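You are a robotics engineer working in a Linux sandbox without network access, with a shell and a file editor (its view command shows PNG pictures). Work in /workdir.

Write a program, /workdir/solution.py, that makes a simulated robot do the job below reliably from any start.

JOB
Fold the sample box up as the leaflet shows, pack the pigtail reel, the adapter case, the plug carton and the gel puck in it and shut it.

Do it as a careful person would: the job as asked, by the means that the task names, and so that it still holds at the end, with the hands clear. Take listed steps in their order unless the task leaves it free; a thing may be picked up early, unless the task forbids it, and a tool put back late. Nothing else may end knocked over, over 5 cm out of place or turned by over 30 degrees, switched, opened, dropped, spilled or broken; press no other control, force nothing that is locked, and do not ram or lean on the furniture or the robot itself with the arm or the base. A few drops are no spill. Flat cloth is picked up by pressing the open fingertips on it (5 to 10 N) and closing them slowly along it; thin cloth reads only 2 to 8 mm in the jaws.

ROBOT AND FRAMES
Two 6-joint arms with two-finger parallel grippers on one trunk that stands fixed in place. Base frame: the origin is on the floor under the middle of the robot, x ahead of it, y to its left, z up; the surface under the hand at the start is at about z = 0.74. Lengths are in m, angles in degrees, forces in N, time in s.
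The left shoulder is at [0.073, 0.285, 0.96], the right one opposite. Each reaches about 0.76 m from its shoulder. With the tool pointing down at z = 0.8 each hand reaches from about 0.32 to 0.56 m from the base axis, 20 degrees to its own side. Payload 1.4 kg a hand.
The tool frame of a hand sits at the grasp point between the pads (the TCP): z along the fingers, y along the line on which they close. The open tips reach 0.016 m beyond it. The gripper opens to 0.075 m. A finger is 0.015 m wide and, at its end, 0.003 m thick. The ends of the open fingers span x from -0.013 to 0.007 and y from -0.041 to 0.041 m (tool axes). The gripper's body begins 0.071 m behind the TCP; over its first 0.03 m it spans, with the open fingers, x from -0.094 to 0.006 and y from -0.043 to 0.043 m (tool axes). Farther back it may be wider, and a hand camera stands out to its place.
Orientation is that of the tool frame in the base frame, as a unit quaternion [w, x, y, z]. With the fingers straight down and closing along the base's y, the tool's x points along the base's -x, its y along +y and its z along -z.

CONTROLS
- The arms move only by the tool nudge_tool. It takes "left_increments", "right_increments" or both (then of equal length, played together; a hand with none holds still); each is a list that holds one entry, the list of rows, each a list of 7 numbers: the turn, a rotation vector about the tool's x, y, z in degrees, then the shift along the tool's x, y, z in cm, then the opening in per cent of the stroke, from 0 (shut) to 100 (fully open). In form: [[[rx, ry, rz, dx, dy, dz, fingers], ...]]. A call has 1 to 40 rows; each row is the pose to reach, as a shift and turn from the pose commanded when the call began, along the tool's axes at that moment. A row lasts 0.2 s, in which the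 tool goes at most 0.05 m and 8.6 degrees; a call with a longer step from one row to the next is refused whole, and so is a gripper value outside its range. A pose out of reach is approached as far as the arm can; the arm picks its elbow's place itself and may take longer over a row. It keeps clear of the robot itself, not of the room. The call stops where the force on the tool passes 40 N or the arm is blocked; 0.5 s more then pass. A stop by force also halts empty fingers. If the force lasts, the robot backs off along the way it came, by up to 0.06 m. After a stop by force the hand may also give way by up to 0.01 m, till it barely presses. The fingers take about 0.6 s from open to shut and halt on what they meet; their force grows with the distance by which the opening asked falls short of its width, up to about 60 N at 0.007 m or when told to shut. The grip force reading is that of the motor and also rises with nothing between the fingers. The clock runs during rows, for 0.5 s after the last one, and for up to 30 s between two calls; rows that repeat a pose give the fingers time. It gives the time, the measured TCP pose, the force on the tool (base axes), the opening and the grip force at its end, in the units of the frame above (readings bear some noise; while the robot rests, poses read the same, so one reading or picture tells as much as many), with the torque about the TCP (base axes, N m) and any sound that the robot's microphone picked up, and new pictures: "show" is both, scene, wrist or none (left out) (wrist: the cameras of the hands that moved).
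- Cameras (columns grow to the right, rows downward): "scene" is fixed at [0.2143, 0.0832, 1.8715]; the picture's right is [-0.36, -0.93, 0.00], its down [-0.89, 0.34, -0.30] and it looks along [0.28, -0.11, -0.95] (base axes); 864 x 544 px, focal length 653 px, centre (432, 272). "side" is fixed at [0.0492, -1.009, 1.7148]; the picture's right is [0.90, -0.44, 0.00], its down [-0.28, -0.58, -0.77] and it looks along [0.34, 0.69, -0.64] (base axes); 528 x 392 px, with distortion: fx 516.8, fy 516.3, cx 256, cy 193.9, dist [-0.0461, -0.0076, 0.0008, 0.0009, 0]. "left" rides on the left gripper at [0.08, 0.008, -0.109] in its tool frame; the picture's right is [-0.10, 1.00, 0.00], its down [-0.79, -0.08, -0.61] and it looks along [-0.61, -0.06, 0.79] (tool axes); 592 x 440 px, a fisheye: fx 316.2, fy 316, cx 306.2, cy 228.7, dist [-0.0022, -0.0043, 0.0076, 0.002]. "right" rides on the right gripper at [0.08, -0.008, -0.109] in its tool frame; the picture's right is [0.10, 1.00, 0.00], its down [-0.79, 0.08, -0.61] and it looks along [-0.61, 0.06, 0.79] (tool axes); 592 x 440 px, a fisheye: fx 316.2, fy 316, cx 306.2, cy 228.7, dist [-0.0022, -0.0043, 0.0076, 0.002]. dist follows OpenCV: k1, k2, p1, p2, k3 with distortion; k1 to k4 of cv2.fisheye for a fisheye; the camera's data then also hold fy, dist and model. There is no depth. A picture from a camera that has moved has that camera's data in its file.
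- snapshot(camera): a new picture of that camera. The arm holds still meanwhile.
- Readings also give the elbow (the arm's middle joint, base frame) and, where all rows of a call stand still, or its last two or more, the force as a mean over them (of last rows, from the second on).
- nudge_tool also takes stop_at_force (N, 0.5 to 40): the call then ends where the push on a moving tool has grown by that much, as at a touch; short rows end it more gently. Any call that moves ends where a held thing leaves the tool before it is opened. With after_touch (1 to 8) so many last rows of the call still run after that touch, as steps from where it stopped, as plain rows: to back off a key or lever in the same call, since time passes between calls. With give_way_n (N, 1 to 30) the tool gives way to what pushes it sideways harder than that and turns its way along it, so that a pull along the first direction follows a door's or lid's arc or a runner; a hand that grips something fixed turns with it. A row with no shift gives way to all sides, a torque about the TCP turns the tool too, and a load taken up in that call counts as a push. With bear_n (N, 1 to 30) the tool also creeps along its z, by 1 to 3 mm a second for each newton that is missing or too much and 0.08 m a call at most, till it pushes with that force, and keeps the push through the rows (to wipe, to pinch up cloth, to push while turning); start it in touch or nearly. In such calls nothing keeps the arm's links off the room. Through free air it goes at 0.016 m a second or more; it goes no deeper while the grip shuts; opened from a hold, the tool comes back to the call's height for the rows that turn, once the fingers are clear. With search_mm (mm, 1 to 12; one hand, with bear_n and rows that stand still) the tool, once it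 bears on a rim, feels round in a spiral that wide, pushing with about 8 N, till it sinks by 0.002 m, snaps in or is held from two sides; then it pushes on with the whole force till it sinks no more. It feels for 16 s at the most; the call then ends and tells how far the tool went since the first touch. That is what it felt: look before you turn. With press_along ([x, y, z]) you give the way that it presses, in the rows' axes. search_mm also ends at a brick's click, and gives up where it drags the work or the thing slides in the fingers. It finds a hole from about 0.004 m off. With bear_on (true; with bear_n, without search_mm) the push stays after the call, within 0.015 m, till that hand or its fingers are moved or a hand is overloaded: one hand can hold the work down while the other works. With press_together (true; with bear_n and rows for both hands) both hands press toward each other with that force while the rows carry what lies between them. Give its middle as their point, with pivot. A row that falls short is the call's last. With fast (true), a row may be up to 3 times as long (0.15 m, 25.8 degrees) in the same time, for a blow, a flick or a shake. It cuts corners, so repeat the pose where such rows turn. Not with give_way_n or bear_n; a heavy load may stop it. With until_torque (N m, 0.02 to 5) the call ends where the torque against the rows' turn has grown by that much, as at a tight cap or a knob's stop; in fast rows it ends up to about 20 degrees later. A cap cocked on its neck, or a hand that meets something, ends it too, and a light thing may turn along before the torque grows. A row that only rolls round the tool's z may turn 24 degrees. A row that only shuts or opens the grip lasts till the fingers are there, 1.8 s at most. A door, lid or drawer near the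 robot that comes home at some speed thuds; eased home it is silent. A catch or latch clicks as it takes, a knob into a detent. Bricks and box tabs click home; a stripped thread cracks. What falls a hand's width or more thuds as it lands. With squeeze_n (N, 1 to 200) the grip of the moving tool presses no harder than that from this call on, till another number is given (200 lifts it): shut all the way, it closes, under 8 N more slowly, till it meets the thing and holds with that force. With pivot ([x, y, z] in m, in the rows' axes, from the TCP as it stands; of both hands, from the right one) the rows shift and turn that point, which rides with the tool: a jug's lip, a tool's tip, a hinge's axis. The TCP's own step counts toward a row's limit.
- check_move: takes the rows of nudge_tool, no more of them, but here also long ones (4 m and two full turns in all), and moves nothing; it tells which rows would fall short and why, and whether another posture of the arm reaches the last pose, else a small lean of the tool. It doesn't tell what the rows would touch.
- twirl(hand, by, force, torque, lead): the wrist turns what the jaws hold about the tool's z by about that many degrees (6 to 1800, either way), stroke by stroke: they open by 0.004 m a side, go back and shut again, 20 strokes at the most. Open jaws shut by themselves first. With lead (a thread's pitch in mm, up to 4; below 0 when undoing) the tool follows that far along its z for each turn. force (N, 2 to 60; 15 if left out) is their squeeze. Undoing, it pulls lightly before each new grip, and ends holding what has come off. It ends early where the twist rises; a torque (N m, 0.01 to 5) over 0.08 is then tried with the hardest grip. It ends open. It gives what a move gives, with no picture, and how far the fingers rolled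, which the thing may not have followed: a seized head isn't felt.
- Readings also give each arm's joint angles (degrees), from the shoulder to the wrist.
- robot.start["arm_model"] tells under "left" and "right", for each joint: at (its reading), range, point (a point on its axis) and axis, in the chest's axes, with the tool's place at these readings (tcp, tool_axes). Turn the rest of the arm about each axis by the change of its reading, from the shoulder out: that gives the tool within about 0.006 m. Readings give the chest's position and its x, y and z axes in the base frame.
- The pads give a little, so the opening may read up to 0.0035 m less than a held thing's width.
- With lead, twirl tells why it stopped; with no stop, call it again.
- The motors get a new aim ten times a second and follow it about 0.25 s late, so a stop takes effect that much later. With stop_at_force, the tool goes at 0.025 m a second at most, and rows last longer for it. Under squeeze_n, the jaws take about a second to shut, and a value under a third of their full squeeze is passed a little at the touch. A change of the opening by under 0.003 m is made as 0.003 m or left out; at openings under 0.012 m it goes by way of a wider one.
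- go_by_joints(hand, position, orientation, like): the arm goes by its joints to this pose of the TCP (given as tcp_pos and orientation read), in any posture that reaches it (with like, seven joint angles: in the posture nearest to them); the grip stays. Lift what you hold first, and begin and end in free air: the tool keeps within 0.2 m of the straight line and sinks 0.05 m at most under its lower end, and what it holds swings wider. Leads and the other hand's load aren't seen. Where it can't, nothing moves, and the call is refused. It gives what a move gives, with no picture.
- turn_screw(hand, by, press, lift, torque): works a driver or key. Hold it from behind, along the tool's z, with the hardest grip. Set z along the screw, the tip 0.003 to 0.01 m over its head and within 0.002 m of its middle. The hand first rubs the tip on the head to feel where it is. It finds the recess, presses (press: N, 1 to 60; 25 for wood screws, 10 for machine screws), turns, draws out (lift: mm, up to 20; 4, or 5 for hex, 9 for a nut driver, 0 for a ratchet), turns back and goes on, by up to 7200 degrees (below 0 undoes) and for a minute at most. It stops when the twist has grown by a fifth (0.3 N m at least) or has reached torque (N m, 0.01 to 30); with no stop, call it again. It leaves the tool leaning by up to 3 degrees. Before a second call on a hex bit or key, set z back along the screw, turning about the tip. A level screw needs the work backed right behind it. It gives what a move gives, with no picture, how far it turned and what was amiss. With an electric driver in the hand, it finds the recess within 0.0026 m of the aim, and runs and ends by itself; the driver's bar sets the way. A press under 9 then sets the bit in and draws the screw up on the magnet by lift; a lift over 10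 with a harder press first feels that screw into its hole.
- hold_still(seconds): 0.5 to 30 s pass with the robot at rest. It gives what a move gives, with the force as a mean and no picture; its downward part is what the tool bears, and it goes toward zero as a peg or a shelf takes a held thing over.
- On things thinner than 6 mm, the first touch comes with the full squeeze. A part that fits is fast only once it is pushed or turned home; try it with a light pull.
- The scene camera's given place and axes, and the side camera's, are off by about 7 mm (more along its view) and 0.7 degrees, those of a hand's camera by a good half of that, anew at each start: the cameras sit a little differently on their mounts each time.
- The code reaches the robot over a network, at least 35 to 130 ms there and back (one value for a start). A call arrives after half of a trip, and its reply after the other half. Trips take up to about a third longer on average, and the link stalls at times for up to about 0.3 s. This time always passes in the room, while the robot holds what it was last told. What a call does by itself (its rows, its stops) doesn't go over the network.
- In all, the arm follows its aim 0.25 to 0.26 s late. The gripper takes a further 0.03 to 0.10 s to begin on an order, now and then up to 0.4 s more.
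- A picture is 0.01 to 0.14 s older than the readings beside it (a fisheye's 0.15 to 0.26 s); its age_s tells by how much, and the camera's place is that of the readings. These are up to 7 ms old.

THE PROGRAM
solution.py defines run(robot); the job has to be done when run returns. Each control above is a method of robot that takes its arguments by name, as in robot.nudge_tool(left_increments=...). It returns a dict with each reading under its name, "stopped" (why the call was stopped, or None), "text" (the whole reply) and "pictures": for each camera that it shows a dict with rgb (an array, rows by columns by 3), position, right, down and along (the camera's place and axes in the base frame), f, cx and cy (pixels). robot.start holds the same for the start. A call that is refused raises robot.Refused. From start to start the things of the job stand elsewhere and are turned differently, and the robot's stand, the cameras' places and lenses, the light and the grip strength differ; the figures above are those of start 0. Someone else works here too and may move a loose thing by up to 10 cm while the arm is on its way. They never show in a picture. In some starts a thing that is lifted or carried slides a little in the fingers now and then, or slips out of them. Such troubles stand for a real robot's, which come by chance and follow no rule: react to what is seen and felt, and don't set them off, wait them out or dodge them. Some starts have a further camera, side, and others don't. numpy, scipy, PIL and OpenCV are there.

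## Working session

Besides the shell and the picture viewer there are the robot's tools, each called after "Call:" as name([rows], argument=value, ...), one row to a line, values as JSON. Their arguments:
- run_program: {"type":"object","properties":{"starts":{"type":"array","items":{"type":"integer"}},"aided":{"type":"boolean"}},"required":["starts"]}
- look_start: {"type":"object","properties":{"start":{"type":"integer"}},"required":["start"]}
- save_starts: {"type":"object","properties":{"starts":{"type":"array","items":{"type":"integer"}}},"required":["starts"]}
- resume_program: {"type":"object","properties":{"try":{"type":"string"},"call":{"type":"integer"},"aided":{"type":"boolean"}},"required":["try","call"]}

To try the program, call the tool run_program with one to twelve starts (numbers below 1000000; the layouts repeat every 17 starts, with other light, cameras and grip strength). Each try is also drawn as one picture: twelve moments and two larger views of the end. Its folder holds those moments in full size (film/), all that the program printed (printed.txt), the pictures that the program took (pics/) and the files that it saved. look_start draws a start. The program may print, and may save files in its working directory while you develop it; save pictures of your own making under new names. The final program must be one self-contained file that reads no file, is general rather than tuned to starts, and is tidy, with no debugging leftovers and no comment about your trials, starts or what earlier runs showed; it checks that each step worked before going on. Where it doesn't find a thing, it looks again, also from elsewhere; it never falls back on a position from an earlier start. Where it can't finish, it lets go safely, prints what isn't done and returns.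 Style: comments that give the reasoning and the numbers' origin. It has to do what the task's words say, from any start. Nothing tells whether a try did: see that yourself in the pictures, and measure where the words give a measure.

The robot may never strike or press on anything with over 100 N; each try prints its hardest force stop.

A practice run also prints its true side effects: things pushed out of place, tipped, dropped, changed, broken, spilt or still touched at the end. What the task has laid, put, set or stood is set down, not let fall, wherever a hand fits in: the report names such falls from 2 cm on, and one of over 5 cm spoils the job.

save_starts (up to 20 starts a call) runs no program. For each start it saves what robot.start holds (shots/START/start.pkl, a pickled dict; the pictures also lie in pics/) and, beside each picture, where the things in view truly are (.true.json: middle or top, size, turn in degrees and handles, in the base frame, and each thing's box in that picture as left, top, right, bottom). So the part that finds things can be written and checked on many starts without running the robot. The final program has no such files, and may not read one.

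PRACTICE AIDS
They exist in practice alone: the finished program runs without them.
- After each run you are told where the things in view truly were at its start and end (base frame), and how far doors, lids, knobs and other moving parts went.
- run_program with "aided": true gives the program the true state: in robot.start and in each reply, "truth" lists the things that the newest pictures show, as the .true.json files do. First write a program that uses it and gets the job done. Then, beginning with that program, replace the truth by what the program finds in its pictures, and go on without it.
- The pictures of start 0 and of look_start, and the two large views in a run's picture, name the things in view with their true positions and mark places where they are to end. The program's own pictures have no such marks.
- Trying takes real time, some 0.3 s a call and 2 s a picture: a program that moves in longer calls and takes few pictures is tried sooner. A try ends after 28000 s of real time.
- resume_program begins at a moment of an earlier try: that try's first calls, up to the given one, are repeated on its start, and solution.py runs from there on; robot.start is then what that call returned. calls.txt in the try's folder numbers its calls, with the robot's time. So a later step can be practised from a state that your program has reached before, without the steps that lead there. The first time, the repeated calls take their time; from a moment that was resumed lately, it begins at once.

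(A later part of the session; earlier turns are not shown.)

```bash
cd /workdir && cat src/f_main.py dev/h.py && cat summ lgf lgs && cat src/a_geom.py
```

```text
# ---------------------------------------------------------------- the job

def clear_table(rig):
    pics = survey(rig, known=False)
    mat = find_mat(pics, [rig.estimate.camera(pic) for pic in pics])
    spot(rig, rig.items)
    for _ in range(12):
        in_the_way = [item for item in rig.items if not is_aside(rig, item)]
        if not in_the_way:
            break
        try:
            set_aside(rig, max(in_the_way, key=lambda item: abs(item.pose[1, 3])), mat)
        except Trouble as trouble:
            print(f"While clearing the table: {trouble}.")
            let_go(rig)
            spot(rig, rig.items)
    else:
        raise Trouble("the items can't be moved out of the way")
    survey(rig)


def lay_out(rig):
    until(rig, "laying the blank straight", lambda: slide_blank(rig, LID_AWAY), lambda: is_at(rig, LID_AWAY), tries=8)


def sides_up(rig):
    for hand in ("right", "left"):
        side, ear = ("side", SIDE_OF[hand]), ("ear", SIDE_OF[hand], 1)
        until(rig, "folding a side up", lambda: fold_side(rig, hand), lambda: rig.angle(side) > 60,
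              each(side, 0, 100), each(ear, 0, 60))


def ears_in(rig):
    for hand in HANDS:
        ears = [("ear", SIDE_OF[hand], end) for end in (-1, 1)]
        until(rig, "folding the ears in", lambda: fold_ears(rig, hand), lambda: min(map(rig.angle, ears)) > 70,
              each(("side", SIDE_OF[hand]), 60, 105), *[each(ear, -40, 110) for ear in ears])


def front_up(rig):
    until(rig, "folding the front wall up", lambda: raise_front(rig), lambda: rig.angle("front") > 38,
          each("front", 0, 80))


def front_curled(rig):
    bent = [{"front": front, "top": top} for front in range(15, 71, 5) for top in range(0, 81, 10)]
    until(rig, "creasing the front wall's top", lambda: curl_front(rig),
          lambda: rig.angle("top") + rig.angle("inner") > 35, bent)


def front_rolled(rig):
    for _ in range(4):
        try:
            roll_front(rig)
            survey(rig)
            return
        except Trouble as trouble:
            print(f"While rolling the front wall over: {trouble}.")
            let_go(rig)
            survey(rig, [{"front": front, "top": 55, "inner": inner} for front in range(30, 91, 6)
                         for inner in range(0, 121, 15)])
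    raise Trouble("rolling the front wall over hasn't worked")


def back_up(rig):
    until(rig, "folding the back wall up", lambda: raise_back(rig), lambda: rig.angle("back") > 22, each("back", 0, 60))


def edges_in(rig):
    until(rig, "folding the wings and the flap in", lambda: fold_lid_edges(rig),
          lambda: wing_done(rig, -1) and wing_done(rig, 1) and flap_done(rig),
          each("back", 15, 60), each(("wing", -1), 0, 110), each(("wing", 1), 0, 110), each("flap", 0, 80))


def pack_items(rig):
    for _ in range(12):
        loose = [item for item in rig.items if item.packed is None]
        if not loose:
            check_packed(rig, survey(rig))
            if all(item.packed is not None for item in rig.items):
                return
            continue
        try:
            if not is_at(rig, PACKING):
                place_box(rig, PACKING)
            pack(rig, min(loose, key=lambda item: (own_hand(item), item.pose[0, 3])))
        except Trouble as trouble:
            print(f"While packing: {trouble}.")
            let_go(rig)
            survey(rig)
            spot(rig, loose)
            for item in loose:
                item.packed = in_box(rig, item)
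    raise Trouble("packing hasn't worked")


def lid_shut(rig):
    ajar = [{"back": back, "lid": lid, "flap": 60} for back in range(30, 91, 10) for lid in range(0, 81, 10)]
    tucked = [{"back": 88, "lid": lid, "flap": 90} for lid in range(80, 93, 2)]
    until(rig, "shutting the lid", lambda: shut_lid(rig), lambda: rise(rig) < 2.5, ajar + tucked, tries=6)


STEPS = (("the table cleared", clear_table), ("the blank laid out", lay_out), ("the sides up", sides_up),
         ("the ears in", ears_in), ("the front wall up", front_up), ("its top creased", front_curled),
         ("the front wall rolled over", front_rolled), ("the back wall up", back_up),
         ("the wings and the flap in", edges_in), ("the items packed", pack_items), ("the lid shut", lid_shut))


def run(robot):
    rig = Rig(robot)
    for k, (_, step) in enumerate(STEPS):
        try:
            step(rig)
        except Trouble as trouble:
            let_go(rig)
            stand_back(rig)
            print(f"Giving up: {trouble}. Not done: {', '.join(name for name, _ in STEPS[k:])}.")
            return
    print("The box is folded, packed and shut.")


# ---- development harness
import os, pickle, traceback
np.set_printoptions(precision=3, suppress=True, linewidth=220)
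_LOG = open("log.txt", "a")
def log(*a): _LOG.write(" ".join(str(x) for x in a) + "\n"); _LOG.flush()
NAMES = {"left front ear": ("ear", -1, -1), "left back ear": ("ear", -1, 1), "right front ear": ("ear", 1, -1), "right back ear": ("ear", 1, 1), "left side": ("side", -1), "right side": ("side", 1), "front wall": "front", "wall top": "top", "inner wall": "inner", "back wall": "back", "lid": "lid", "lid flap": "flap", "left lid wing": ("wing", -1), "right lid wing": ("wing", 1)}
def short(n): return n if isinstance(n, str) else n[0][0].upper() + "".join("+" if s > 0 else "-" for s in n[1:])
PEEK = True
_print = print
def print(*a): log('>>>>>', *a); _print(*a)
class DevRig(Rig):
    n = 0; clicks = 0; true = None; tbox = None; shots = None
    def call(self, control, **a):
        r = super().call(control, **a); self.n += 1
        if self.true is None: self.true = {}
        for t in r.get("truth", []):
            if "now" in t: self.true[NAMES[t["name"][11:]]] = t["now"]
            elif t["name"] == "sample box": self.tbox = t
            elif "centre" in t: self.true[t["name"]] = t
        extra = [l for l in r["text"].split("\n") if l and not l.startswith(("left_", "right_", "time", "chest", "left joints", "right joints", "taken"))]
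        if extra or r.get("stopped"): log(f"[{self.n}] !!", r.get("stopped"), [e[:200] for e in extra])
        return r
    def fresh(self, n, v):
        self.last = getattr(self, "last", {}); old = self.last.get(n, (0, 0)); self.last[n] = v
        return old != v
    def state(self):
        A = self.estimate.angles(); B = self.estimate.box(); t = self.tbox; s = ""
        if t: s = f"box {t['centre'][0]:.3f} {t['centre'][1]:.3f} {(t['centre'][2]-.741)*1000:.0f} y{t['yaw']:.0f} t{t['tilt']} e{np.round((apply(B,[0,0,.001])-t['centre'])*1000).astype(int)}{wrap(yaw_of(B)-t['yaw']):.0f} "
        else: s = f"box {B[:3,3]} {yaw_of(B):.0f} "
        return s + " ".join(f"{short(n)}={self.true.get(n, np.nan):.0f}/{A[n]:.0f}" for n in A if self.fresh(n, (round(self.true.get(n, 0) / 3), round(A[n] / 3))))
    def hand_state(self, h):
        a = self.arms[h]; B = inv(self.estimate.box()); T = B @ a.pose()
        return f"{h[0]} tip{np.round(apply(T,TIP)*1000).astype(int)} miss{np.round((apply(T,TIP)-apply(B@a.aimed_pose(),TIP))*1000).astype(int)}{np.round(turn_of(T@inv(B@a.aimed_pose()))).astype(int)} g{a.gap_read*1000:.1f}/{self.reply[h+'_finger_force']:.0f} F{np.round(B[:3,:3]@self.reply[h+'_contact_force']).astype(int)}"
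    def picture(self, camera, settle=True):
        p = super().picture(camera, settle)
        pickle.dump((p, self.estimate.__dict__, self.true, self.tbox), open(f"p{self.n:03d}.pkl", "wb"))
        return p
    def look(self, camera, *d):
        p = super().look(camera, *d)
        log(f"[{self.n}] look {camera} {'%d/%d' % self.estimate.agreement(p)}", self.hand_state(camera) if camera in HANDS else "", self.state())
        return p
    def note(self, msg, *hands, pics=(), item=None):
        if self.tbox and hands and PEEK: self.picture(hands[0], False)
        extra = ["%d/%d" % self.estimate.agreement(p) for p in pics]
        if item is not None or "put down" in msg or "moved" in msg:
            item = item or next(i for i in self.items if i.name in msg); t = self.true.get(item.name)
            if t: extra += [t["centre"], t["yaw"], t["tilt"], "err", np.round((item.pose[:2, 3] - t["centre"][:2]) * 1000)]
        log(f"[{self.n}] {msg}:", *extra, *[self.hand_state(h) for h in hands], self.state())
    def mark(self, name):
        self.call("hold_still", seconds=.5)
        st = {k: v for k, v in self.__dict__.items() if k not in ("robot", "arms", "estimate", "items")}; st["_items"] = [{k: v for k, v in i.__dict__.items() if k != "colour"} for i in self.items]
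        pickle.dump((st, self.estimate.__dict__, {h: {k: v for k, v in a.__dict__.items() if k != "estimate"} for h, a in self.arms.items()}), open(f"ck_{name}.pkl", "wb"))
        log(f"=== mark {name} call {self.n} t={self.reply['time']:.0f}")
def stages(robot, fs):
    if robot.start["time"] > 1:
        d, name = open("/workdir/resume.txt").read().split()
        st, e, arms = pickle.load(open(f"/workdir/runs/{d}/ck_{name}.pkl", "rb"))
        rig = DevRig.__new__(DevRig); rig.__dict__.update(st); rig.robot = robot; rig.estimate = Estimate(); rig.estimate.__dict__.update(e); rig.arms = {}; rig.last = {}; rig.robot = robot; rig.items = make_items(); rig.rests = st.get("rests", {})
        for i, d in zip(rig.items, st["_items"]): i.__dict__.update(d)
        for h in HANDS:
            a = rig.arms[h] = Arm.__new__(Arm); a.lag = LAG; a.adrift = False; a.__dict__.update(arms[h]); a.estimate = rig.estimate; a.push = np.r_[a.push, 0, 0, 0][:6]
        fs = fs[[n for n, _ in fs].index(name) + 1:]
    else: rig = DevRig(robot)
    try:
        for n, f in fs: f(rig); rig.mark(n)
    except Exception:
        log(traceback.format_exc()[-900:])
def use_truth(rig):
    t = rig.tbox; rig.estimate.put_box(on_table(*t["centre"][:2], t["yaw"]), 4, 1.5)
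    for n in Estimate.CREASE: rig.estimate.expect(n, rig.true.get(n, 0), 2 if abs(rig.true.get(n, 0)) > 2 else .3)
def moments(rig, hand, creases):
    t = rig.tbox; B = on_table(*t["centre"][:2], t["yaw"]); F = frames(rig.true_angles()); r = rig.reply
    f, m, p = -np.array(r[hand + "_contact_force"]), -np.array(r[hand + "_wrist_torque"]), rig.arms[hand].pose()[:3, 3]
    return " ".join(f"M{short(c)}={((m + np.cross(p - apply(B @ F[c], PANELS[c][1]), f)) @ ((B @ F[c])[:3, :3] @ PANELS[c][2])):.2f}" for c in creases)
DevRig.true_angles = lambda self: {n: self.true.get(n, 0) for n in Estimate.CREASE}

STAGES = [(f.__name__, f) for _, f in STEPS]
def run(robot): stages(robot, STAGES)
#!/bin/bash
# summ N : troubles and last mark of the last N runs
for d in $(ls -d /workdir/runs/*|tail -$1); do echo "## $(basename $d) $(grep '=== mark' $d/log.txt | tail -1 | cut -c10-)"
awk '{ if (match($0,/^\[[0-9]+\]/)) n=substr($0,1,RLENGTH); if ($0 ~ /^>>>>>|Error|Trouble:|has moved/) print n, substr($0,1,150); else if ($0 ~ /!!/ && $0 !~ /held thing left|heard: click/) print substr($0,1,170) }' $d/log.txt | head -${2:-12}; done
#!/bin/bash
# lgf FROM TO [N-th last run]: log lines between calls, short
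d=$(ls -d /workdir/runs/*|tail -${3:-1}|head -1)
awk -v a=$1 -v b=$2 '{ if (match($0,/^\[[0-9]+\]/)) n=substr($0,2,RLENGTH-2)+0; if (n>=a && n<=b) print }' $d/log.txt | sed -E 's/box [0-9. -]+ y-?[0-9]+ t0 //' | cut -c1-${4:-180}
#!/bin/bash
# lgs N : logs of the last N runs, without looks
for d in $(ls -d /workdir/runs/*|tail -$1); do echo "##### $d"; grep -v " look " $d/log.txt | grep -E "${2:-.}" | cut -c1-${3:-200}; done
import copy
import re
from collections import namedtuple
from contextlib import suppress

import cv2
import numpy as np
from scipy.spatial.transform import Rotation

# ---------------------------------------------------------------- geometry
# Lengths are in m, angles in degrees, poses are 4 x 4 matrices.

TABLE = 0.74
HANDS = ("left", "right")
OTHER = {"left": "right", "right": "left"}
SIDE = {"left": 1, "right": -1}  # the sign of y at that hand's shoulder
X, Y, UP = np.eye(3)
ZERO = np.zeros(3)


def sin(a):
    return np.sin(np.radians(a))


def cos(a):
    return np.cos(np.radians(a))


def unit(v):
    return np.asarray(v, float) / np.linalg.norm(v)


def wrap(a, period=360):
    return (a + period / 2) % period - period / 2


def turn(vector):
    """Rotation matrix of a rotation vector."""
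    return cv2.Rodrigues(np.radians(np.asarray(vector, float)))[0]


def turn_of(R):
    return np.degrees(Rotation.from_matrix(R[:3, :3]).as_rotvec())


def pose(R=np.eye(3), p=ZERO):
    T = np.eye(4)
    T[:3, :3], T[:3, 3] = R, p
    return T


def shift(p):
    return pose(p=p)


def inv(T):
    return pose(T[:3, :3].T, -T[:3, :3].T @ T[:3, 3])


def apply(T, points):
    return np.asarray(points) @ T[:3, :3].T + T[:3, 3]


def about(point, vector):
    """The motion that turns by a rotation vector about a point."""
    R = turn(vector)
    return pose(R, point - R @ point)


def on_table(x, y, yaw):
    return pose(turn(yaw * UP), [x, y, TABLE])


def yaw_of(T):
    return np.degrees(np.arctan2(T[1, 0], T[0, 0]))


def between(A, B, t):
    return pose(A[:3, :3] @ turn(t * turn_of(inv(A) @ B)), (1 - t) * A[:3, 3] + t * B[:3, 3])


# ---------------------------------------------------------------- the arms
# Link lengths and joint ranges are those of robot.start["arm_model"], in closed form.

LOW = np.array([-148, -88, 2, -88, 2, -118.0])
HIGH = np.array([173, 118, 175, 88, 178, 118.0])
UPPER, FORE, KINK, NECK = 0.264, 0.2523, 13.76, 0.074
WRIST = np.array([-0.044, 0, -0.1664])  # where the last two axes meet, in the tool frame
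TIP = np.array([0.001, 0, 0.016])  # the middle of the fingers' ends
STROKE = 0.075


def shoulder(hand):
    return np.array([0.06, 0.3 * SIDE[hand], 0.96])


def links(hand, q):
    """Shoulder, elbow, forearm's end, wrist, the axes of the neck between them, tool pose."""
    s = -SIDE[hand]
    A = turn(s * q[0] * UP)
    S = shoulder(hand) + 0.02 * A[:, 0]
    E = S + UPPER * A @ turn(q[1] * Y)[:, 2]
    F = E + FORE * A @ turn((q[1] + q[2] - KINK) * Y)[:, 2]
    N = A @ turn((q[1] + q[2] + q[3]) * Y)
    W = F + NECK * N[:, 2]
    R = N @ turn(s * (q[4] - 90) * X) @ turn(s * q[5] * UP)
    return S, E, F, W, N, pose(R, W - R @ WRIST)


def tool_at(hand, q):
    return links(hand, q)[-1]


def joints(hand, T):
    """Joint angles for a tool pose, and how far the tightest is from its limit (< 0: out of reach)."""
    s = -SIDE[hand]
    W = apply(T, WRIST) - shoulder(hand)
    az = np.arctan2(W[1], W[0])
    M = turn(-np.degrees(az) * UP) @ T[:3, :3]
    pitch = np.arctan2(M[0, 2], M[2, 2]) % (2 * np.pi)
    r = np.hypot(W[0], W[1]) - 0.02 - NECK * np.sin(pitch)
    z = W[2] - NECK * np.cos(pitch)
    d = np.hypot(r, z)
    bend = np.arccos(np.clip((d * d - UPPER**2 - FORE**2) / (2 * UPPER * FORE), -1, 1))
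    q2 = np.arctan2(r, z) - np.arctan2(FORE * np.sin(bend), UPPER + FORE * np.cos(bend))
    q3 = bend + np.radians(KINK)
    q5 = np.pi / 2 + s * np.arcsin(np.clip(-M[1, 2], -1, 1))
    q = np.degrees([s * az, q2, q3, pitch - q2 - q3, q5, s * np.arctan2(M[1, 0], M[1, 1])])
    return q, min((q - LOW).min(), (HIGH - q).min(), (UPPER + FORE - d) * 1000)


def torques(hand, q, point, push):
    """Joint torques that make a point of the tool push with this force and torque (six numbers)."""
    s = -SIDE[hand]
    S, E, F, W, N, T = links(hand, q)
    axes = np.array([s * UP, N[:, 1], N[:, 1], N[:, 1], s * N[:, 0], s * T[:3, 2]])
    return np.cross(axes, apply(T, point) - [shoulder(hand), S, E, F, W, W]) @ push[:3] + axes @ push[3:]


def finger(side, gap):
    """The end of one finger's pad, in the tool frame."""
    return TIP + side * gap / 2 * Y


def tool(z, camera, place, point=TIP):
    """The tool pose with the fingers along z, the camera towards `camera` and `point` at `place`."""
    z = unit(z)
    x = unit(camera - z * (z @ camera))
    R = np.c_[x, np.cross(z, x), z]
    return pose(R, place - R @ point)
```

```bash
cd /workdir && cat src/b_vision.py
```

```text
# ---------------------------------------------------------------- cameras

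def camera_pose(pic):
    return pose(np.c_[pic["right"], pic["down"], pic["along"]], pic["position"])


def project(pic, P):
    """Pixels of points given in the camera's frame."""
    x, y, z = P[..., 0], P[..., 1], P[..., 2]
    if pic.get("model") == "fisheye":
        r = np.hypot(x, y) + 1e-12
        t = np.arctan2(r, z)
        scale = t * np.polyval([*pic["dist"][::-1], 1], t * t) / r
        a, b = x * scale, y * scale
    else:
        a, b = x / np.maximum(z, 1e-6), y / np.maximum(z, 1e-6)
        if "dist" in pic:
            k1, k2, p1, p2, k3 = pic["dist"]
            r2 = a * a + b * b
            scale = np.polyval([k3, k2, k1, 1], r2)
            a, b = (a * scale + 2 * p1 * a * b + p2 * (r2 + 2 * a * a),
                    b * scale + p1 * (r2 + 2 * b * b) + 2 * p2 * a * b)
    return np.stack([pic["f"] * a + pic["cx"], pic.get("fy", pic["f"]) * b + pic["cy"]], -1)


def sample(image, pixels, outside=0):
    """Image values between pixels; the first pixel's middle is at (0.5, 0.5)."""
    q = np.clip(pixels - 0.5, -9, 9999).astype(np.float32)
    return cv2.remap(image, q[..., 0], q[..., 1], cv2.INTER_LINEAR, borderValue=[outside] * 3)


def colours(pic):
    """Log red/green, log blue/green and log brightness, each less the mat's.

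    Measuring against the teal mat takes out every camera's own cast and exposure."""
    if "colours" not in pic:
        log = np.log(pic["rgb"].astype(np.float32) + 12)
        c = np.dstack([log[..., 0] - log[..., 1], log[..., 2] - log[..., 1], log.mean(2)])
        mat = np.array([-0.36, 0.01, 4.95], np.float32)
        for reach in (0.16, 0.07):
            near = (abs(c[..., 0] - mat[0]) < reach) & (abs(c[..., 1] - mat[1]) < 0.7 * reach)
            if near.sum() > 500:
                mat = np.median(c[near], 0)
        pic["colours"] = c - mat
    return pic["colours"]


def evidence(pic):
    """1 where the picture shows brown card, -1 where it shows the mat, 0 where it shows anything else.

    The black fingers reflect brown light too, but are darker than card in the shade."""
    if "evidence" not in pic:
        a, b, light = np.moveaxis(colours(pic), -1, 0)
        card = (a > 0.42) & (a < 0.75) & (b < -0.14) & (b > -0.5) & (light > -0.65)
        pic["evidence"] = np.float32(card) - (np.hypot(a, b) < 0.12)
    return pic["evidence"]


def nudged(T, x):
    """A pose changed by three turns (degrees) and three shifts (mm) along its own axes."""
    return T @ pose(turn(x[:3]), x[3:6] / 1000)


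def solve(residual, x, spread, scales, weight=1.0):
    """One robust Gauss-Newton step, with a prior of the given spread about zero."""
    r = residual(x)
    J = np.array([(residual(x + 0.01 * e) - r) / 0.01 for e in np.eye(len(x))]).T
    prior, step = 1 / np.asarray(spread, float) ** 2, np.zeros(len(x))
    for scale in scales:
        w = weight / (1 + ((r + J @ step) / scale) ** 2) / max(1.0, scale) ** 2
        step = -np.linalg.solve(J.T @ (J * w[:, None]) + np.diag(prior), J.T @ (w * r) + prior * x)
    return x + step


def steepest(profile, s):
    """Where each row of values rises most, between the positions s."""
    g = np.maximum(np.diff(profile, axis=1), 0) ** 2
    return (g * (s[..., 1:] + s[..., :-1]) / 2).sum(1) / (g.sum(1) + 1e-9)


def fit_mount(pic, M, gap):
    """The hand camera's true pose in the tool frame, from its given pose M and the fingers' outline.

    The mounts are some 4 mm off, more than the card is thick. The outline (mm) runs up a finger's
    back, over its 2.75 mm end and down the flared side of its pad."""
    points, along = [], []
    for s in (-1, 1):
        corners = np.array([[6, 6.3, -4.7], [6, 2.75, 15.3], [6, 0, 15.3], [-5, 0, 15.3], [-22, 0, -4.7]])
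        corners = (corners / 1000 + gap / 2 * Y) * [1, s, 1]
        stops = np.linspace(0.05, 0.85, 9), np.linspace(0.4, 0.6, 5), (0.3, 0.5, 0.7), np.linspace(0.15, 0.9, 7)
        for a, b, ts in zip(corners, corners[1:], stops):
            points += [a + (b - a) * t for t in ts]
            along += [s * unit(b - a)] * len(ts)
    points, half = np.array(points), len(points) // 2
    uv = project(pic, apply(inv(M), points))
    t = project(pic, apply(inv(M), points + 0.001 * np.array(along))) - uv
    normal = np.c_[-t[:, 1], t[:, 0]] / np.linalg.norm(t, axis=1)[:, None]
    grey = cv2.GaussianBlur(pic["rgb"].astype(np.float32).sum(2), (0, 0), 0.7)
    log = np.log(grey + 30)
    shifts = np.mgrid[-24:25, -24:25].reshape(2, -1).T[:, None]
    score = np.clip(sample(log, uv + shifts + 2 * normal) - sample(log, uv + shifts - 2 * normal), -0.5, 0.5)
    uv[:half] += shifts[score[:, :half].sum(1).argmax()]
    uv[half:] += shifts[score[:, half:].sum(1).argmax()]
    s = np.arange(-3.5, 3.51, 0.5)
    profile = sample(grey, uv[:, None] + normal[:, None] * s[:, None])
    seen, clear = uv + normal * steepest(profile, s)[:, None], profile[:, -1] > 1.3 * profile[:, 0]

    def residual(x):
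        return ((project(pic, apply(inv(nudged(M, x)), points)) - seen) * normal).sum(1)

    x = np.zeros(6)
    for scale in (20, 3, 1, 0.5, 0.4):
        x = solve(residual, x, [0.3] * 3 + [3] * 3, [scale], 4.0 * clear)
    return nudged(M, x)


# ---------------------------------------------------------------- the box
# Box frame: on the table under the base's middle, x along the long side, y towards the lid.
# The panels' outlines (mm) were measured in pictures of the flat blank.

CARD = 0.003


def make_panels():
    """name: (parent, a point on its crease, the crease's axis, outline in the flat blank)."""
    def mirrored(outline):
        return [(-x, y) for x, y in outline][::-1]

    def whole(half):
        return half + mirrored(half)

    P = {"base": ("", (0, 0), (0, 0), whole([(91.5, -76.5), (91.5, 76.5)]))}
    P["front"] = ("base", (0, -76.5), (-1, 0), whole([(93, -121.7), (93, -76.5)]))
    P["top"] = ("front", (0, -121.7), (-1, 0), whole([(88.6, -128.4), (88.6, -121.7)]))
    P["inner"] = ("top", (0, -128.4), (-1, 0), whole(
        [(33, -171.2), (34.5, -174.1), (66.1, -174.1), (67.6, -171.2), (85.8, -171.2), (88.6, -128.4)]))
    P["back"] = ("base", (0, 76.5), (1, 0), whole([(91.4, 76.5), (91.4, 121.3)]))
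    P["lid"] = ("back", (0, 121.3), (1, 0), whole([(87, 121.3), (87, 264.5)]))
    P["flap"] = ("lid", (0, 264.5), (1, 0), whole([(82.5, 264.5), (70.2, 301.3)]))
    for s, flip in ((1, list), (-1, mirrored)):
        P["side", s] = ("base", (91.5 * s, 0), (0, -s), flip(
            [(91.5, -73.2), (136.5, -73.2), (136.5, 73.2), (91.5, 73.2)]))
        P["ear", s, -1] = (("side", s), (0, -73.2), (-1, 0), flip(
            [(94.9, -131.7), (124.6, -131.7), (134.6, -111.9), (134.6, -73.2), (94.9, -73.2)]))
        P["ear", s, 1] = (("side", s), (0, 73.2), (1, 0), flip(
            [(94.9, 73.2), (134.6, 73.2), (134.6, 105.5), (124.5, 125.7), (94.9, 125.7)]))
        P["wing", s] = ("lid", (87 * s, 0), (0, -s), flip(
            [(87, 127.2), (100, 132.8), (112, 146.4), (123.9, 168.4), (123.9, 243.5), (87, 258.2)]))
    slot = [(32.2, -72.1), (32.2, -67.5), (68.7, -67.5), (68.7, -72.1)]
    return ({name: (parent, np.array([*pivot, 1.5]) / 1000, np.array([*axis, 0.0]), np.array(outline) / 1000)
             for name, (parent, pivot, axis, outline) in P.items()},
            [np.array(slot) / 1000, np.array(mirrored(slot)) / 1000])


PANELS, SLOTS = make_panels()


def frames(angles):
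    """Where each panel has gone from its place in the flat blank, at these crease angles."""
    F = {"": np.eye(4)}
    for name, (parent, pivot, axis, _) in PANELS.items():
        F[name] = F[parent] @ about(pivot, axis * angles.get(name, 0.0))
    del F[""]
    return F


def inside(outline, p):
    a, b = outline[None], np.roll(outline, -1, 0)[None]
    x, y = p[:, None, 0], p[:, None, 1]
    crosses = (a[..., 1] > y) != (b[..., 1] > y)
    crosses &= x < a[..., 0] + (y - a[..., 1]) * (b[..., 0] - a[..., 0]) / (b[..., 1] - a[..., 1] + 1e-15)
    return crosses.sum(1) % 2 == 1


def rim_points(step=0.005):
    """Points round every panel and slot: the panel's number, the point and the way out of the card."""
    rows = []
    for k, outline in [(k, p[3]) for k, p in enumerate(PANELS.values())] + [(0, slot) for slot in SLOTS]:
        for a, b in zip(outline, np.roll(outline, -1, 0)):
            n, t = round(np.linalg.norm(b - a) / step), unit(b - a)
            rows += [(k, *(a + (b - a) * (i + 0.5) / n), CARD / 2, t[1], -t[0], 0) for i in range(n)]
    rows = np.array(rows)
    return rows[:, 0].astype(int), rows[:, 1:4], rows[:, 4:]


RIM = rim_points()
# The outlines with their edges cut in four, since a fisheye bends them.
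OUTLINES = {name: np.array([(*(a + (b - a) * i / 4), CARD / 2) for a, b in zip(p[3], np.roll(p[3], -1, 0))
                            for i in range(4)]) for name, p in PANELS.items()}


def placed(F, panel, P):
    M = np.array(list(F.values()))[panel]
    return np.einsum("nij,nj->ni", M[:, :3, :3], P) + M[:, :3, 3]


def first_hit(F, eye, rays):
    """The multiple of each ray at which it first meets the card (inf: never)."""
    nearest = np.full(len(rays), np.inf)
    for name, T in F.items():
        o, d = apply(inv(T), eye), rays @ T[:3, :3]
        for face in (0, CARD):
            t = (face - o[2]) / np.where(abs(d[:, 2]) < 1e-9, 1e-9, d[:, 2])
            p = o[:2] + t[:, None] * d[:, :2]
            hit = (t > 0) & (t < nearest) & inside(PANELS[name][3], p)
            if name == "base":
                hit &= ~inside(SLOTS[0], p) & ~inside(SLOTS[1], p)
            nearest[hit] = t[hit]
    return nearest


def silhouette(pic, C, angles):
    """The rim points that a camera at C (box frame) sees against the mat, with pixels, normals and distances."""
    panel, P, out = RIM
    F, eye, Ci = frames(angles), C[:3, 3], inv(C)
    R = np.array(list(F.values()))[panel, :3, :3]
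    out, up = np.einsum("nij,nj->ni", R, out), R[:, :, 2]
    along, view = np.cross(up, out), placed(F, panel, P) - eye
    distance = np.linalg.norm(view, axis=1)
    # Of a cut edge that faces the camera the far corner makes the outline, else the near one.
    corner = np.sign((up * view).sum(1)) * np.where((out * view).sum(1) < 0, 1, -1)
    P = P + np.outer(corner * CARD / 2, UP)
    points = placed(F, panel, P)
    beside = np.cross(view, along)
    beside *= (np.sign((beside * out).sum(1)) / (np.linalg.norm(beside, axis=1) + 1e-9))[:, None]
    uv = project(pic, apply(Ci, points))
    t = project(pic, apply(Ci, points + 0.001 * along)) - uv
    normal = np.c_[t[:, 1], -t[:, 0]] / (np.linalg.norm(t, axis=1)[:, None] + 1e-9)
    normal *= np.sign(((project(pic, apply(Ci, points + 0.001 * beside)) - uv) * normal).sum(1))[:, None]
    size = np.array(pic["rgb"].shape[1::-1])
    k = np.flatnonzero((uv > 4).all(1) & (uv < size - 4).all(1) & (apply(Ci, points)[:, 2] > 0.01))
    past = points[k] + beside[k] * np.maximum(0.0022, 2.5 * distance[k] / pic["f"])[:, None]
    k = k[np.isinf(first_hit(F, eye, past - eye))]
    return panel[k], P[k], uv[k], normal[k], distance[k]


def card_edges(pic, uv, normal, reach):
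    """How far along each normal brown card gives way to teal mat, and where it does so at all."""
    rgb = pic["rgb"].astype(np.float32)
    s = np.arange(-reach.max() - 4, reach.max() + 4.01, 0.5)
    line = sample(rgb, uv[:, None] + normal[:, None] * s[:, None])
    warm = line[..., 0] - line[..., 2]
    tone, i = warm / (line.sum(2) + 30), np.arange(8, len(s) - 8)
    card = np.max([tone[:, i - k] for k in (4, 6, 8)], 0) > 0.09
    mat = np.min([tone[:, i + k] for k in (3, 5, 7)], 0) < -0.05
    drop = tone[:, i - 3] - tone[:, i + 3] + tone[:, i - 1] - tone[:, i + 1]
    far = abs(s[i]) / reach[:, None]
    score = np.where(card & mat & (far <= 1), drop * (1 - 0.5 * far**2), 0)
    window = i[score.argmax(1)][:, None] + np.arange(-6, 7)
    return steepest(-np.take_along_axis(warm, window, 1), s[window]), score.max(1) > 0.12


def drawn(pic, C, angles):
    """1 at the pixels that the box covers for a camera at C (box frame)."""
    mask, Ci = np.zeros(pic["rgb"].shape[:2], np.uint8), inv(C)
    for name, F in frames(angles).items():
        uv = np.clip(project(pic, apply(Ci @ F, OUTLINES[name])) - 0.5, -3000, 3000)
        cv2.fillPoly(mask, [np.int32(8 * uv)], 1, shift=3)
    return mask


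class Estimate:
    """A Kalman filter over all that the pictures tell, in degrees and mm.

    A joint stands some degrees off its reading: by a fixed offset, and by a play that changes
    as it moves. The scene camera's mount, the box's pose and its creases make up the rest."""

    FIXED = {"left": np.arange(0, 6), "right": np.arange(6, 12)}
    PLAY = {"left": np.arange(12, 18), "right": np.arange(18, 24)}
    SCENE, BOX = np.arange(24, 30), np.arange(30, 36)
    CREASE = {name: 35 + k for k, name in enumerate(PANELS) if k}
    PLAY_SPREAD = 0.4

    def __init__(self):
        self.x, self.origin = np.zeros(50), np.eye(4)
        self.P = np.diag(np.r_[[1.5, 1.5, 2, 2.5, 2, 2] * 2, [self.PLAY_SPREAD] * 12,
                               0.5, 0.5, 0.5, 5, 5, 10, [1] * 6, [0.1] * 14] ** 2)

    def offsets(self, hand, x=None):
        x = self.x if x is None else x
        return x[self.FIXED[hand]] + x[self.PLAY[hand]]

    def box(self, x=None):
        return nudged(self.origin, (self.x if x is None else x)[self.BOX])

    def angles(self, x=None):
        return {name: (self.x if x is None else x)[k] for name, k in self.CREASE.items()}

    def rim(self):
        return apply(self.box(), placed(frames(self.angles()), *RIM[:2]))

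    def camera(self, pic, x=None):
        if "hand" in pic:
            return tool_at(pic["hand"], pic["joints"] + self.offsets(pic["hand"], x)) @ pic["mount"]
        return nudged(camera_pose(pic), (self.x if x is None else x)[self.SCENE])

    def reset(self, k, value, spread):
        self.x[k], self.P[k], self.P[:, k] = value, 0, 0
        self.P[k, k] = np.square(spread)

    def expect(self, crease, angle, spread):
        self.reset(self.CREASE[crease], angle, spread)

    def put_box(self, T, mm, degrees, lying=True):
        self.origin = on_table(*T[:2, 3], yaw_of(T)) if lying else T
        self.reset(self.BOX, 0, [0.25, 0.25, degrees, mm, mm, 0.4] if lying else [degrees] * 3 + [mm] * 3)

    def box_touched(self, mm=2.0, degrees=1.0):
        self.P[self.BOX, self.BOX] += np.square([0, 0, degrees, mm, mm, 0])

    def arm_moved(self, hand, travel):
        """The play is taken to be a new one after the joints have turned by some 20 degrees."""
        k, keep = self.PLAY[hand], np.exp(-0.2 - travel / 20)
        self.x[k] *= keep
        self.P[k] *= keep
        self.P[:, k] *= keep
        self.P[k, k] += (1 - keep**2) * self.PLAY_SPREAD**2

    def view(self, pic, x=None):
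        return inv(self.box(x)) @ self.camera(pic, x)

    def reconsider(self, pics, options):
        """Takes the option for some creases' angles with which the box covers the most card and the least mat.

        A change must be worth two pixels a degree, so that a crease which isn't in view stays as expected."""
        now, views = self.angles(), [self.view(pic) for pic in pics]

        def score(option):
            change = sum(abs(angle - now[crease]) for crease, angle in option.items())
            covers = [evidence(pic)[drawn(pic, C, {**now, **option}) > 0].sum() for pic, C in zip(pics, views)]
            return sum(covers) - 2 * change

        for crease, angle in max([{crease: now[crease] for crease in options[0]}, *options], key=score).items():
            self.expect(crease, angle, 4)

    def agreement(self, pic):
        """How many points of the box's outline have card within and mat beyond, and how many contradict it."""
        _, _, uv, normal, distance = silhouette(pic, self.view(pic), self.angles())
        if not len(uv):
            return 0, 0
        step = normal * np.maximum(3, 0.004 * pic["f"] / distance)[:, None]
        within, beyond = sample(evidence(pic), np.array([uv - step, uv + step]))
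        clear = sample(drawn(pic, self.view(pic), self.angles()), (uv + step)[None])[0] == 0
        return np.sum((within > 0) & (beyond < 0)), np.sum((within < 0) | clear & (beyond > 0))

    def explains(self, pic):
        right, wrong = self.agreement(pic)
        return wrong < 0.4 * right + 8

    def update(self, pic):
        """Fits the card's outline in a picture, unless too little of it is found."""
        def pixels(x):
            return project(pic, apply(inv(self.view(pic, x)), placed(frames(self.angles(x)), panel, P)))

        used = np.r_[np.r_[self.FIXED[pic["hand"]], self.PLAY[pic["hand"]]] if "hand" in pic else self.SCENE, 30:50]
        x, prior = self.x, np.linalg.inv(self.P)
        for widest in (48, 32, 20, 12, 6, 3, 3):
            panel, P, uv, normal, distance = silhouette(pic, self.view(pic, x), self.angles(x))
            if len(uv) < 10:
                return
            J = np.zeros((len(uv), len(x)))
            for k in used:
                J[:, k] = ((pixels(x + 0.01 * (np.arange(len(x)) == k)) - uv) * normal).sum(1) / 0.01
            reach = np.clip(3 * np.sqrt((J @ self.P * J).sum(1)), 3, widest)
            offset, found = card_edges(pic, uv, normal, reach)
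            # Half a pixel and 0.3 mm of model error; neighbours share theirs, so six points count as one.
            noise, step = np.hypot(0.5, 0.0003 * pic["f"] / distance), np.zeros(len(x))
            for t in np.linspace(1, 0, 5):
                scale = np.maximum(noise, reach / 8 * 4**t)
                weight = found / (1 + ((offset - J @ step) / scale) ** 2) / scale**2 / 6
                information = J.T @ (J * weight[:, None]) + prior
                step = np.linalg.solve(information, J.T @ (weight * offset) + prior @ (self.x - x))
            x = x + step
        if np.sum(found & (abs(offset - J @ step) < 2 * noise)) >= max(15, 0.5 * found.sum()):
            self.x, self.P = x, np.linalg.inv(information)


# ---------------------------------------------------------------- finding things on the table

CELL = 0.002
GRID = np.stack(np.meshgrid(np.arange(0.05, 0.9, CELL), np.arange(-0.66, 0.66, CELL), indexing="ij"), -1)


def table_pixels(pic, camera, height):
    """The picture's pixel for each cell of the level plane at this height over the table."""
    P = apply(inv(camera), np.dstack([GRID, np.full(GRID.shape[:2], TABLE + height)]))
    uv = project(pic, P)
    uv[P[..., 2] < 0.3 * np.linalg.norm(P, axis=2)] = -9
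    return uv


def find_mat(pics, cameras):
    """The mat's outline, as far as these pictures show it."""
    seen = np.any([sample(evidence(pic), table_pixels(pic, camera, 0)) < 0 for pic, camera in zip(pics, cameras)], 0)
    _, labels, stats, _ = cv2.connectedComponentsWithStats(cv2.erode(np.uint8(seen), np.ones((3, 3), np.uint8)))
    large = 1 + np.flatnonzero(stats[1:, cv2.CC_STAT_AREA] * CELL**2 > 0.01)
    return cv2.convexHull(np.float32(GRID[np.isin(labels, large)]))


def find_box(pic, camera, angles, near=None):
    """The box's rough pose from a picture that shows most of it, or None. The box may be known to be near a pose."""
    seen = np.pad(sample(evidence(pic), table_pixels(pic, camera, 0))[::2, ::2], 80)
    middle = np.array([0.42, 0, TABLE]) if near is None else near[:3, 3]
    far = np.maximum(0, np.linalg.norm(GRID[::2, ::2] - middle[:2], axis=2) - 0.15) * (near is not None)
    eye, best = camera[:3, 3] - middle, (0.35, None)
    for yaw in np.arange(-180, 180, 4) if near is None else yaw_of(near) + np.arange(-60, 61, 4):
        stamp = np.zeros((161, 161), np.float32)
        for name, F in frames(angles).items():
            P = apply(pose(turn(yaw * UP)) @ F, OUTLINES[name])
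            P = eye + (P - eye) * eye[2] / np.maximum(eye[2] - P[:, 2:], 0.01)
            cv2.fillPoly(stamp, [np.int32(P[:, 1::-1] / (2 * CELL) + 80.5)], 1)
        share = cv2.matchTemplate(seen, stamp, cv2.TM_CCORR) / (stamp.sum() + 1)
        _, score, _, (j, i) = cv2.minMaxLoc(share - 4 * far)
        if score > best[0]:
            best = (score, on_table(*GRID[2 * i, 2 * j], yaw))
    return best[1]


class Item:
    """A thing to pack: its size (no width: round), a test for its colour, the area that colour covers."""

    def __init__(self, name, length, width, height, colour, area):
        self.name, self.length, self.width, self.height = name, length, width or length, height
        self.round, self.colour, self.area = not width, colour, area
        ring = ([(cos(a), sin(a)) for a in range(0, 360, 10)] if self.round else [(1, 1), (-1, 1), (-1, -1), (1, -1)])
        self.corners = np.array([(x * length / 2, y * self.width / 2, z) for x, y in ring for z in (0, height)])
        self.pose = None  # where it was last seen or put
        self.packed = None  # its pose in the box, once it is in there


def make_items():
    """Sizes were measured in pictures; the colour tests take log red/green and log blue/green less the mat's."""
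    return [Item("pigtail reel", 0.054, 0, 0.020, lambda a, b: (a > 0.2) & (a < 0.48) & (b < -0.42), 10e-4),
            Item("adapter case", 0.068, 0.046, 0.020, lambda a, b: (a < -0.12) & (b < -0.2), 15e-4),
            Item("plug carton", 0.080, 0.036, 0.019, lambda a, b: (a < 0.22) & (b > 0.25), 13e-4),
            Item("gel puck", 0.042, 0, 0.018, lambda a, b: (a > 0.76) & (b < -0.3), 9e-4)]


def item_outline(pic, item, P):
    """Points on the outline of an item at P in the camera's frame, their pixels and outward normals."""
    hull = cv2.convexHull(project(pic, apply(P, item.corners)).astype(np.float32), returnPoints=False)[:, 0]
    points, along = [], []
    for a, b in zip(item.corners[hull], item.corners[np.roll(hull, -1)]):
        n = max(1, round(np.linalg.norm(b - a) / 0.005))
        points += [a + (b - a) * (i + 0.5) / n for i in range(n)]
        along += [unit(b - a)] * n
    points = np.array(points)
    uv = project(pic, apply(P, points))
    t = project(pic, apply(P, points + 0.001 * np.array(along))) - uv
    normal = np.c_[t[:, 1], -t[:, 0]] / (np.linalg.norm(t, axis=1)[:, None] + 1e-9)
    return points, uv, normal * np.sign(((uv - uv.mean(0)) * normal).sum(1))[:, None]


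def fit_item(pic, camera, item, T):
    """Refines an item's pose from its outline against mat or card; gives it with the share of outline that fits."""
    c, card = cv2.GaussianBlur(colours(pic), (0, 0), 0.7)[..., :2], evidence(pic) > 0
    grounds = [np.zeros(2)] + [np.median(c[card], 0)] * int(card.sum() > 3000)
    contrast = np.float32(np.min([np.linalg.norm(c - ground, axis=2) for ground in grounds], 0))
    Ci, x = inv(camera), np.zeros(6)
    # Seen from close by, its size tells the item's height better than the arm's joints do.
    tilt, height = (2, 8) if "hand" in pic else (0.3, 1)
    spread = [tilt, tilt, 0.01 if item.round else 25, 20, 20, height]
    pixels_per_mm = pic["f"] / np.linalg.norm(T[:3, 3] - camera[:3, 3]) / 1000
    for reach in np.maximum(np.array([14, 9, 5, 3, 2]) * pixels_per_mm, 2.5):
        points, uv, normal = item_outline(pic, item, Ci @ nudged(T, x))
        s = np.arange(-reach - 3, reach + 3.01, 0.5)
        line, i = sample(contrast, uv[:, None] + normal[:, None] * s[:, None], 9), np.arange(6, len(s) - 6)
        edge = (line[:, i - 4] > 0.2) & (line[:, i + 6] < 0.11)
        fall = np.minimum(line[:, i - 2], 0.32) - line[:, i + 2]
        score = np.where(edge, fall * (1 - 0.5 * (s[i] / reach) ** 2), 0)
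        window, found = i[score.argmax(1)][:, None] + np.arange(-6, 4), score.max(1) > 0.04
        seen = uv + normal * steepest(-np.take_along_axis(line, window, 1), s[window])[:, None]

        def residual(x):
            return ((project(pic, apply(Ci @ nudged(T, x), points)) - seen) * normal).sum(1)

        x = solve(residual, x, spread, np.geomspace(reach / 2, max(0.8, reach / 6), 3), found)
    return nudged(T, x), np.mean(found & (abs(residual(x)) < max(2.0, 1.5 * pixels_per_mm)))


def find_item(pic, camera, item):
    """Looks for an item lying anywhere in the picture; its pose or None."""
    a, b, _ = np.moveaxis(sample(colours(pic), table_pixels(pic, camera, item.height)), -1, 0)
    patches = cv2.morphologyEx(np.uint8(item.colour(a, b)), cv2.MORPH_CLOSE, np.ones((7, 7), np.uint8))
    count, labels, stats, _ = cv2.connectedComponentsWithStats(patches)
    best = (0.45, None)
    for k in range(1, count):
        if not 0.2 < stats[k, cv2.CC_STAT_AREA] * CELL**2 / item.area < 3.5:
            continue
        cells = GRID[labels == k]
        long = np.linalg.eigh(np.cov(cells.T))[1][:, 1]
        for extra in (0,) if item.round else (0, 60, -60):
            guess = on_table(*cells.mean(0), np.degrees(np.arctan2(long[1], long[0])) + extra)
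            T, share = fit_item(pic, camera, item, guess)
            if share > best[0]:
                best = (share, T)
    return best[1]
```

```bash
cd /workdir && cat src/d_items.py; ./lgf 268 300 1 220; sed -n '275,296p' runs/064_start3/calls.txt 2>/dev/null | cut -c1-200; ls runs | tail -5
```

```text
# ---------------------------------------------------------------- the four items

GENTLE = 8  # N: holds these light things and doesn't dent the carton
# Two rows in the box, with room for the fingers round each item and for the lid's wings and flap at the walls.
PLACES = {"adapter case": (-0.036, -0.026), "pigtail reel": (0.042, -0.025),
          "plug carton": (0.032, 0.034), "gel puck": (-0.042, 0.032)}


def own_hand(item):
    return "left" if item.pose[1, 3] > 0 else "right"


def spot(rig, items):
    """Looks for the items in one view after another, until all are found."""
    for item in items:
        item.pose = None
    for pic in views(rig):
        for item in items:
            if item.pose is None:
                item.pose = find_item(pic, rig.estimate.camera(pic), item)
        if all(item.pose is not None for item in items):
            return
    raise Trouble(" and ".join(f"the {item.name}" for item in items if item.pose is None) + " can't be found")


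def obstacles(rig, but):
    """Points on the box and on the other items."""
    others = [apply(item.pose, item.corners) for item in rig.items if item is not but and item.pose is not None]
    return np.concatenate([rig.estimate.rim(), *others])


def room(points, place):
    return np.linalg.norm(points[:, :2] - place[:2], axis=1).min()


def plan_grasp(rig, hand, item, goal):
    """A grip across the item's width, in its own frame, that suits both where it lies and goal(grip)."""
    def grip(option):
        yaw, lean, tilt = option
        R = turn(yaw * UP) @ turn(lean * Y) @ turn(tilt * X)
        return tool(-R[:, 2], R[:, 0], (0.005 + 0.006 * sin(abs(lean)) + item.width / 2 * sin(abs(tilt))) * UP)

    def cost(option):
        clear = min(room(others, apply(item.pose @ grip(option), finger(s, opening(item)))) for s in (-1, 1))
        return abs(option[1]) / 6 + abs(option[2]) + max(0, 0.025 - clear) * 1000

    def poses(option):
        G = grip(option)
        return [shift(height * UP) @ T for T in (item.pose @ G, goal(G) @ G) for height in (0, 0.055)]

    others = obstacles(rig, item)
    others = others[(others[:, 2] > TABLE + 0.008) | (others[:, 2] == others[:, 2].max())]
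    yaws, tilts = (range(0, 360, 30), [0]) if item.round else ((0, 180), (0, -5, 5, -10, 10))
    return grip(easiest(hand, [(y, a, t) for y in yaws for a in range(-48, 49, 6) for t in tilts], poses, cost))


def opening(item):
    return min(STROKE, item.width + 0.026)


def check_hold(rig, hand, item):
    """The pads give, so the jaws read up to 3.5 mm less than the width."""
    if not -0.006 < rig.arms[hand].gap_read - item.width < 0.004:
        raise Trouble(f"the {item.name} isn't in the jaws")


def pick(rig, hand, item, goal):
    """Takes the item where the hand's camera now sees it; gives the grip in the item's frame."""
    arm, G = rig.arms[hand], plan_grasp(rig, hand, item, goal)
    travel(rig, hand, shift(0.045 * UP) @ item.pose @ G, opening(item))
    for _ in range(5):
        pic = rig.picture(hand)
        T = find_item(pic, rig.estimate.camera(pic), item)
        if T is None:
            raise Trouble(f"the {item.name} is no longer where it was")
        yaw = yaw_of(item.pose) + (0 if item.round else wrap(yaw_of(T) - yaw_of(item.pose), 180))
        before, item.pose = item.pose, pose(turn(yaw * UP), T[:3, 3])
        if np.linalg.norm(before[:3, 3] - T[:3, 3]) > 0.03 or abs(yaw - yaw_of(before)) > 15:
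            rig.note(f"{item.name} has moved", hand)
            G = plan_grasp(rig, hand, item, goal)
            travel(rig, hand, shift(0.045 * UP) @ item.pose @ G)
            continue
        above = shift(0.03 * UP) @ item.pose @ G
        if np.linalg.norm(apply(above, TIP) - apply(arm.pose(), TIP)) < 0.003:
            break
        arm.trim()
        rig.go(hand, Leg(above))
    rig.go(hand, Leg(item.pose @ G, step=0.008), Leg(item.pose @ G, 0, wait=7), squeeze_n=GENTLE)
    check_hold(rig, hand, item)
    return G


def carry(rig, hand, item, G, goal):
    """Takes the held item to a point over goal, as low as the things on the way allow; gives its height there.

    The item and the flared fingers fit into a cone of 45 degrees with a flat end of 0.07 m radius."""
    start, tops, legs = rig.arms[hand].aimed_pose(), obstacles(rig, item), []
    first, last = joints(hand, start)[0], joints(hand, shift(0.03 * UP) @ goal @ G)[0]
    for t in np.linspace(0, 1, 21):
        R = (tool_at(hand, (1 - t) * first + t * last) @ inv(G))[:3, :3]
        foot = (1 - t) * (start @ inv(G))[:3, 3] + t * goal[:3, 3]
        beyond = np.maximum(0, np.linalg.norm(tops[:, :2] - foot[:2], axis=1) - 0.07)
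        foot[2] = max(TABLE + 0.016, np.max(tops[:, 2] + 0.014 - beyond))
        legs.append(Leg(pose(R, foot) @ G, step=0.02 if legs else 0.008))
    rig.go(hand, *legs)
    check_hold(rig, hand, item)
    return foot[2] - goal[2, 3]


def set_down(rig, hand, item, G, goal):
    T = goal @ G
    rig.go(hand, Leg(shift(0.008 * UP) @ T, step=0.012), Leg(T, push=-2 * UP, step=0.005, wait=1))
    check_hold(rig, hand, item)
    rig.go(hand, Leg(T, item.width + 0.01, wait=3), Leg(shift(0.06 * UP) @ T, step=0.012), sliding=True)
    item.pose = goal
    rig.note(f"{item.name} put down", hand)


def is_aside(rig, item):
    x, y = item.pose[:2, 3]
    return abs(y) > 0.39 and 0.28 < x < 0.52


def set_aside(rig, item, mat):
    """Moves an item out of the way of the folding, to a place well on the mat that its hand reaches with ease."""
    hand, others = own_hand(item), obstacles(rig, item)

    def badness(place):
        lack = max(0, 0.065 - room(others, place), 0.06 - cv2.pointPolygonTest(mat, tuple(place), True))
        return 20 * lack + abs(place[0] - 0.36) + 2 * abs(abs(place[1]) - 0.43)

    places = [np.array([x, y * SIDE[hand]]) for x in np.arange(0.3, 0.51, 0.01) for y in np.arange(0.4, 0.481, 0.01)]
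    place = min(places, key=badness)

    def goal(G):
        """The item turned so that the hand's camera comes to face the robot."""
        return on_table(*place, 180 - yaw_of(G))

    G = pick(rig, hand, item, goal)
    carry(rig, hand, item, G, goal(G))
    set_down(rig, hand, item, G, goal(G))


def in_box(rig, item):
    """The item's pose in the box if it lies clear of where the wings and the flap come down, else None."""
    P = inv(rig.estimate.box()) @ item.pose
    x, y, _ = apply(P, item.corners).T
    return P if abs(x).max() < 0.083 and y.min() > -0.064 and y.max() < 0.076 else None


def free_place(rig, item):
    """The item's own place in the box, or a mirror image of it where something else has come to lie there."""
    def footprint(thing, P):
        return cv2.convexHull(np.float32(1000 * apply(P, thing.corners * 1.15)[:, :2]))

    def overlap(P):
        return sum(cv2.intersectConvexConvex(footprint(item, P), footprint(other, other.packed))[0]
                   for other in rig.items if other.packed is not None)

    x, y = PLACES[item.name]
    return min((shift([a * x, b * y, CARD]) for a, b in ((1, 1), (-1, 1), (1, -1), (-1, -1))), key=overlap)


def pack(rig, item):
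    hand, place = own_hand(item), free_place(rig, item)
    park(rig, OTHER[hand])

    def in_place(G):
        """Of the turns that look alike, the one that leaves the hand's camera most towards its shoulder."""
        P = rig.estimate.box() @ place
        turns = [pose(turn(yaw * UP)) for yaw in range(0, 360, 30 if item.round else 180)]
        return place @ max(turns, key=lambda R: (P @ R @ G)[:3, 0] @ (shoulder(hand) - P[:3, 3]))

    G = pick(rig, hand, item, lambda G: rig.estimate.box() @ in_place(G))
    P, origin = in_place(G), item.pose
    height = carry(rig, hand, item, G, rig.estimate.box() @ P)
    try:
        home_in(rig, hand, lambda: shift(height * UP) @ rig.estimate.box() @ P @ G, 0.003)
    except Trouble:
        # The box isn't where it was, so the item goes back to where it came from, well above wherever the box is.
        check_hold(rig, hand, item)
        travel(rig, hand, shift(0.03 * UP) @ origin @ G)
        set_down(rig, hand, item, G, origin)
        raise
    set_down(rig, hand, item, G, rig.estimate.box() @ P)
    item.packed = P


def check_packed(rig, pics):
    """Notes where the pictures show the items. One that they don't show stays where it was put."""
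    for item in rig.items:
        found = (find_item(pic, rig.estimate.camera(pic), item) for pic in pics)
        T = next((T for T in found if T is not None), None)
        if T is not None:
            item.pose = T
            item.packed = in_box(rig, item)
        rig.note(f"{item.name} seen {T is not None} packed {item.packed is not None}", item=item)
[271] look right 34/0 r tip[129  -2  26] miss[ 3 -2 -2][0 0 0] g0.0/37 F[0 1 1] e[2 7 0]1 
[274] look right 98/0 r tip[123  -3  29] miss[ 2 -3 -1][-1  0  0] g0.0/38 F[1 0 0] e[2 7 0]1 
[277] look right 104/0 r tip[120   1  31] miss[1 2 0][0 0 0] g0.0/38 F[ 1 -1  1] e[2 7 0]1 
[291] over 125 12: r tip[72  3 30] miss[2 3 1][1 0 0] g0.0/38 F[ 3 -1  2] e[1 6 0]1 S+=122/76 E++=2/8
[294] look right 101/1 r tip[97 -2 97] miss[21 -2 10][ 0 -4  0] g0.0/38 F[0 1 0] e[2 6 0]1 S+=76/76 E+-=-0/5 E++=8/8
[295] laid over: r tip[97 -2 97] miss[21 -2 10][ 0 -4  0] g0.0/38 F[0 1 0] e[2 6 0]1 
[298] look right 43/0 r tip[148  -1  42] miss[25 -2 12][ 0 -5  0] g0.0/37 F[0 1 1] e[2 6 0]1 E+-=-0/3
275 385.4 s nudge_tool
276 386.5 s hold_still
277 386.6 s snapshot
278 388.0 s nudge_tool
279 389.0 s nudge_tool
280 389.8 s nudge_tool
281 390.6 s nudge_tool
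282 391.4 s nudge_tool
283 392.2 s nudge_tool
284 393.7 s nudge_tool
285 394.5 s nudge_tool
286 395.3 s nudge_tool
287 396.1 s nudge_tool
288 396.9 s nudge_tool
289 397.8 s nudge_tool
290 402.4 s hold_still
291 402.5 s snapshot
292 404.9 s nudge_tool
293 406.0 s hold_still
294 406.1 s snapshot
295 406.4 s snapshot
296 408.2 s nudge_tool
063_start0
064_start0
064_start1
064_start2
064_start3
```

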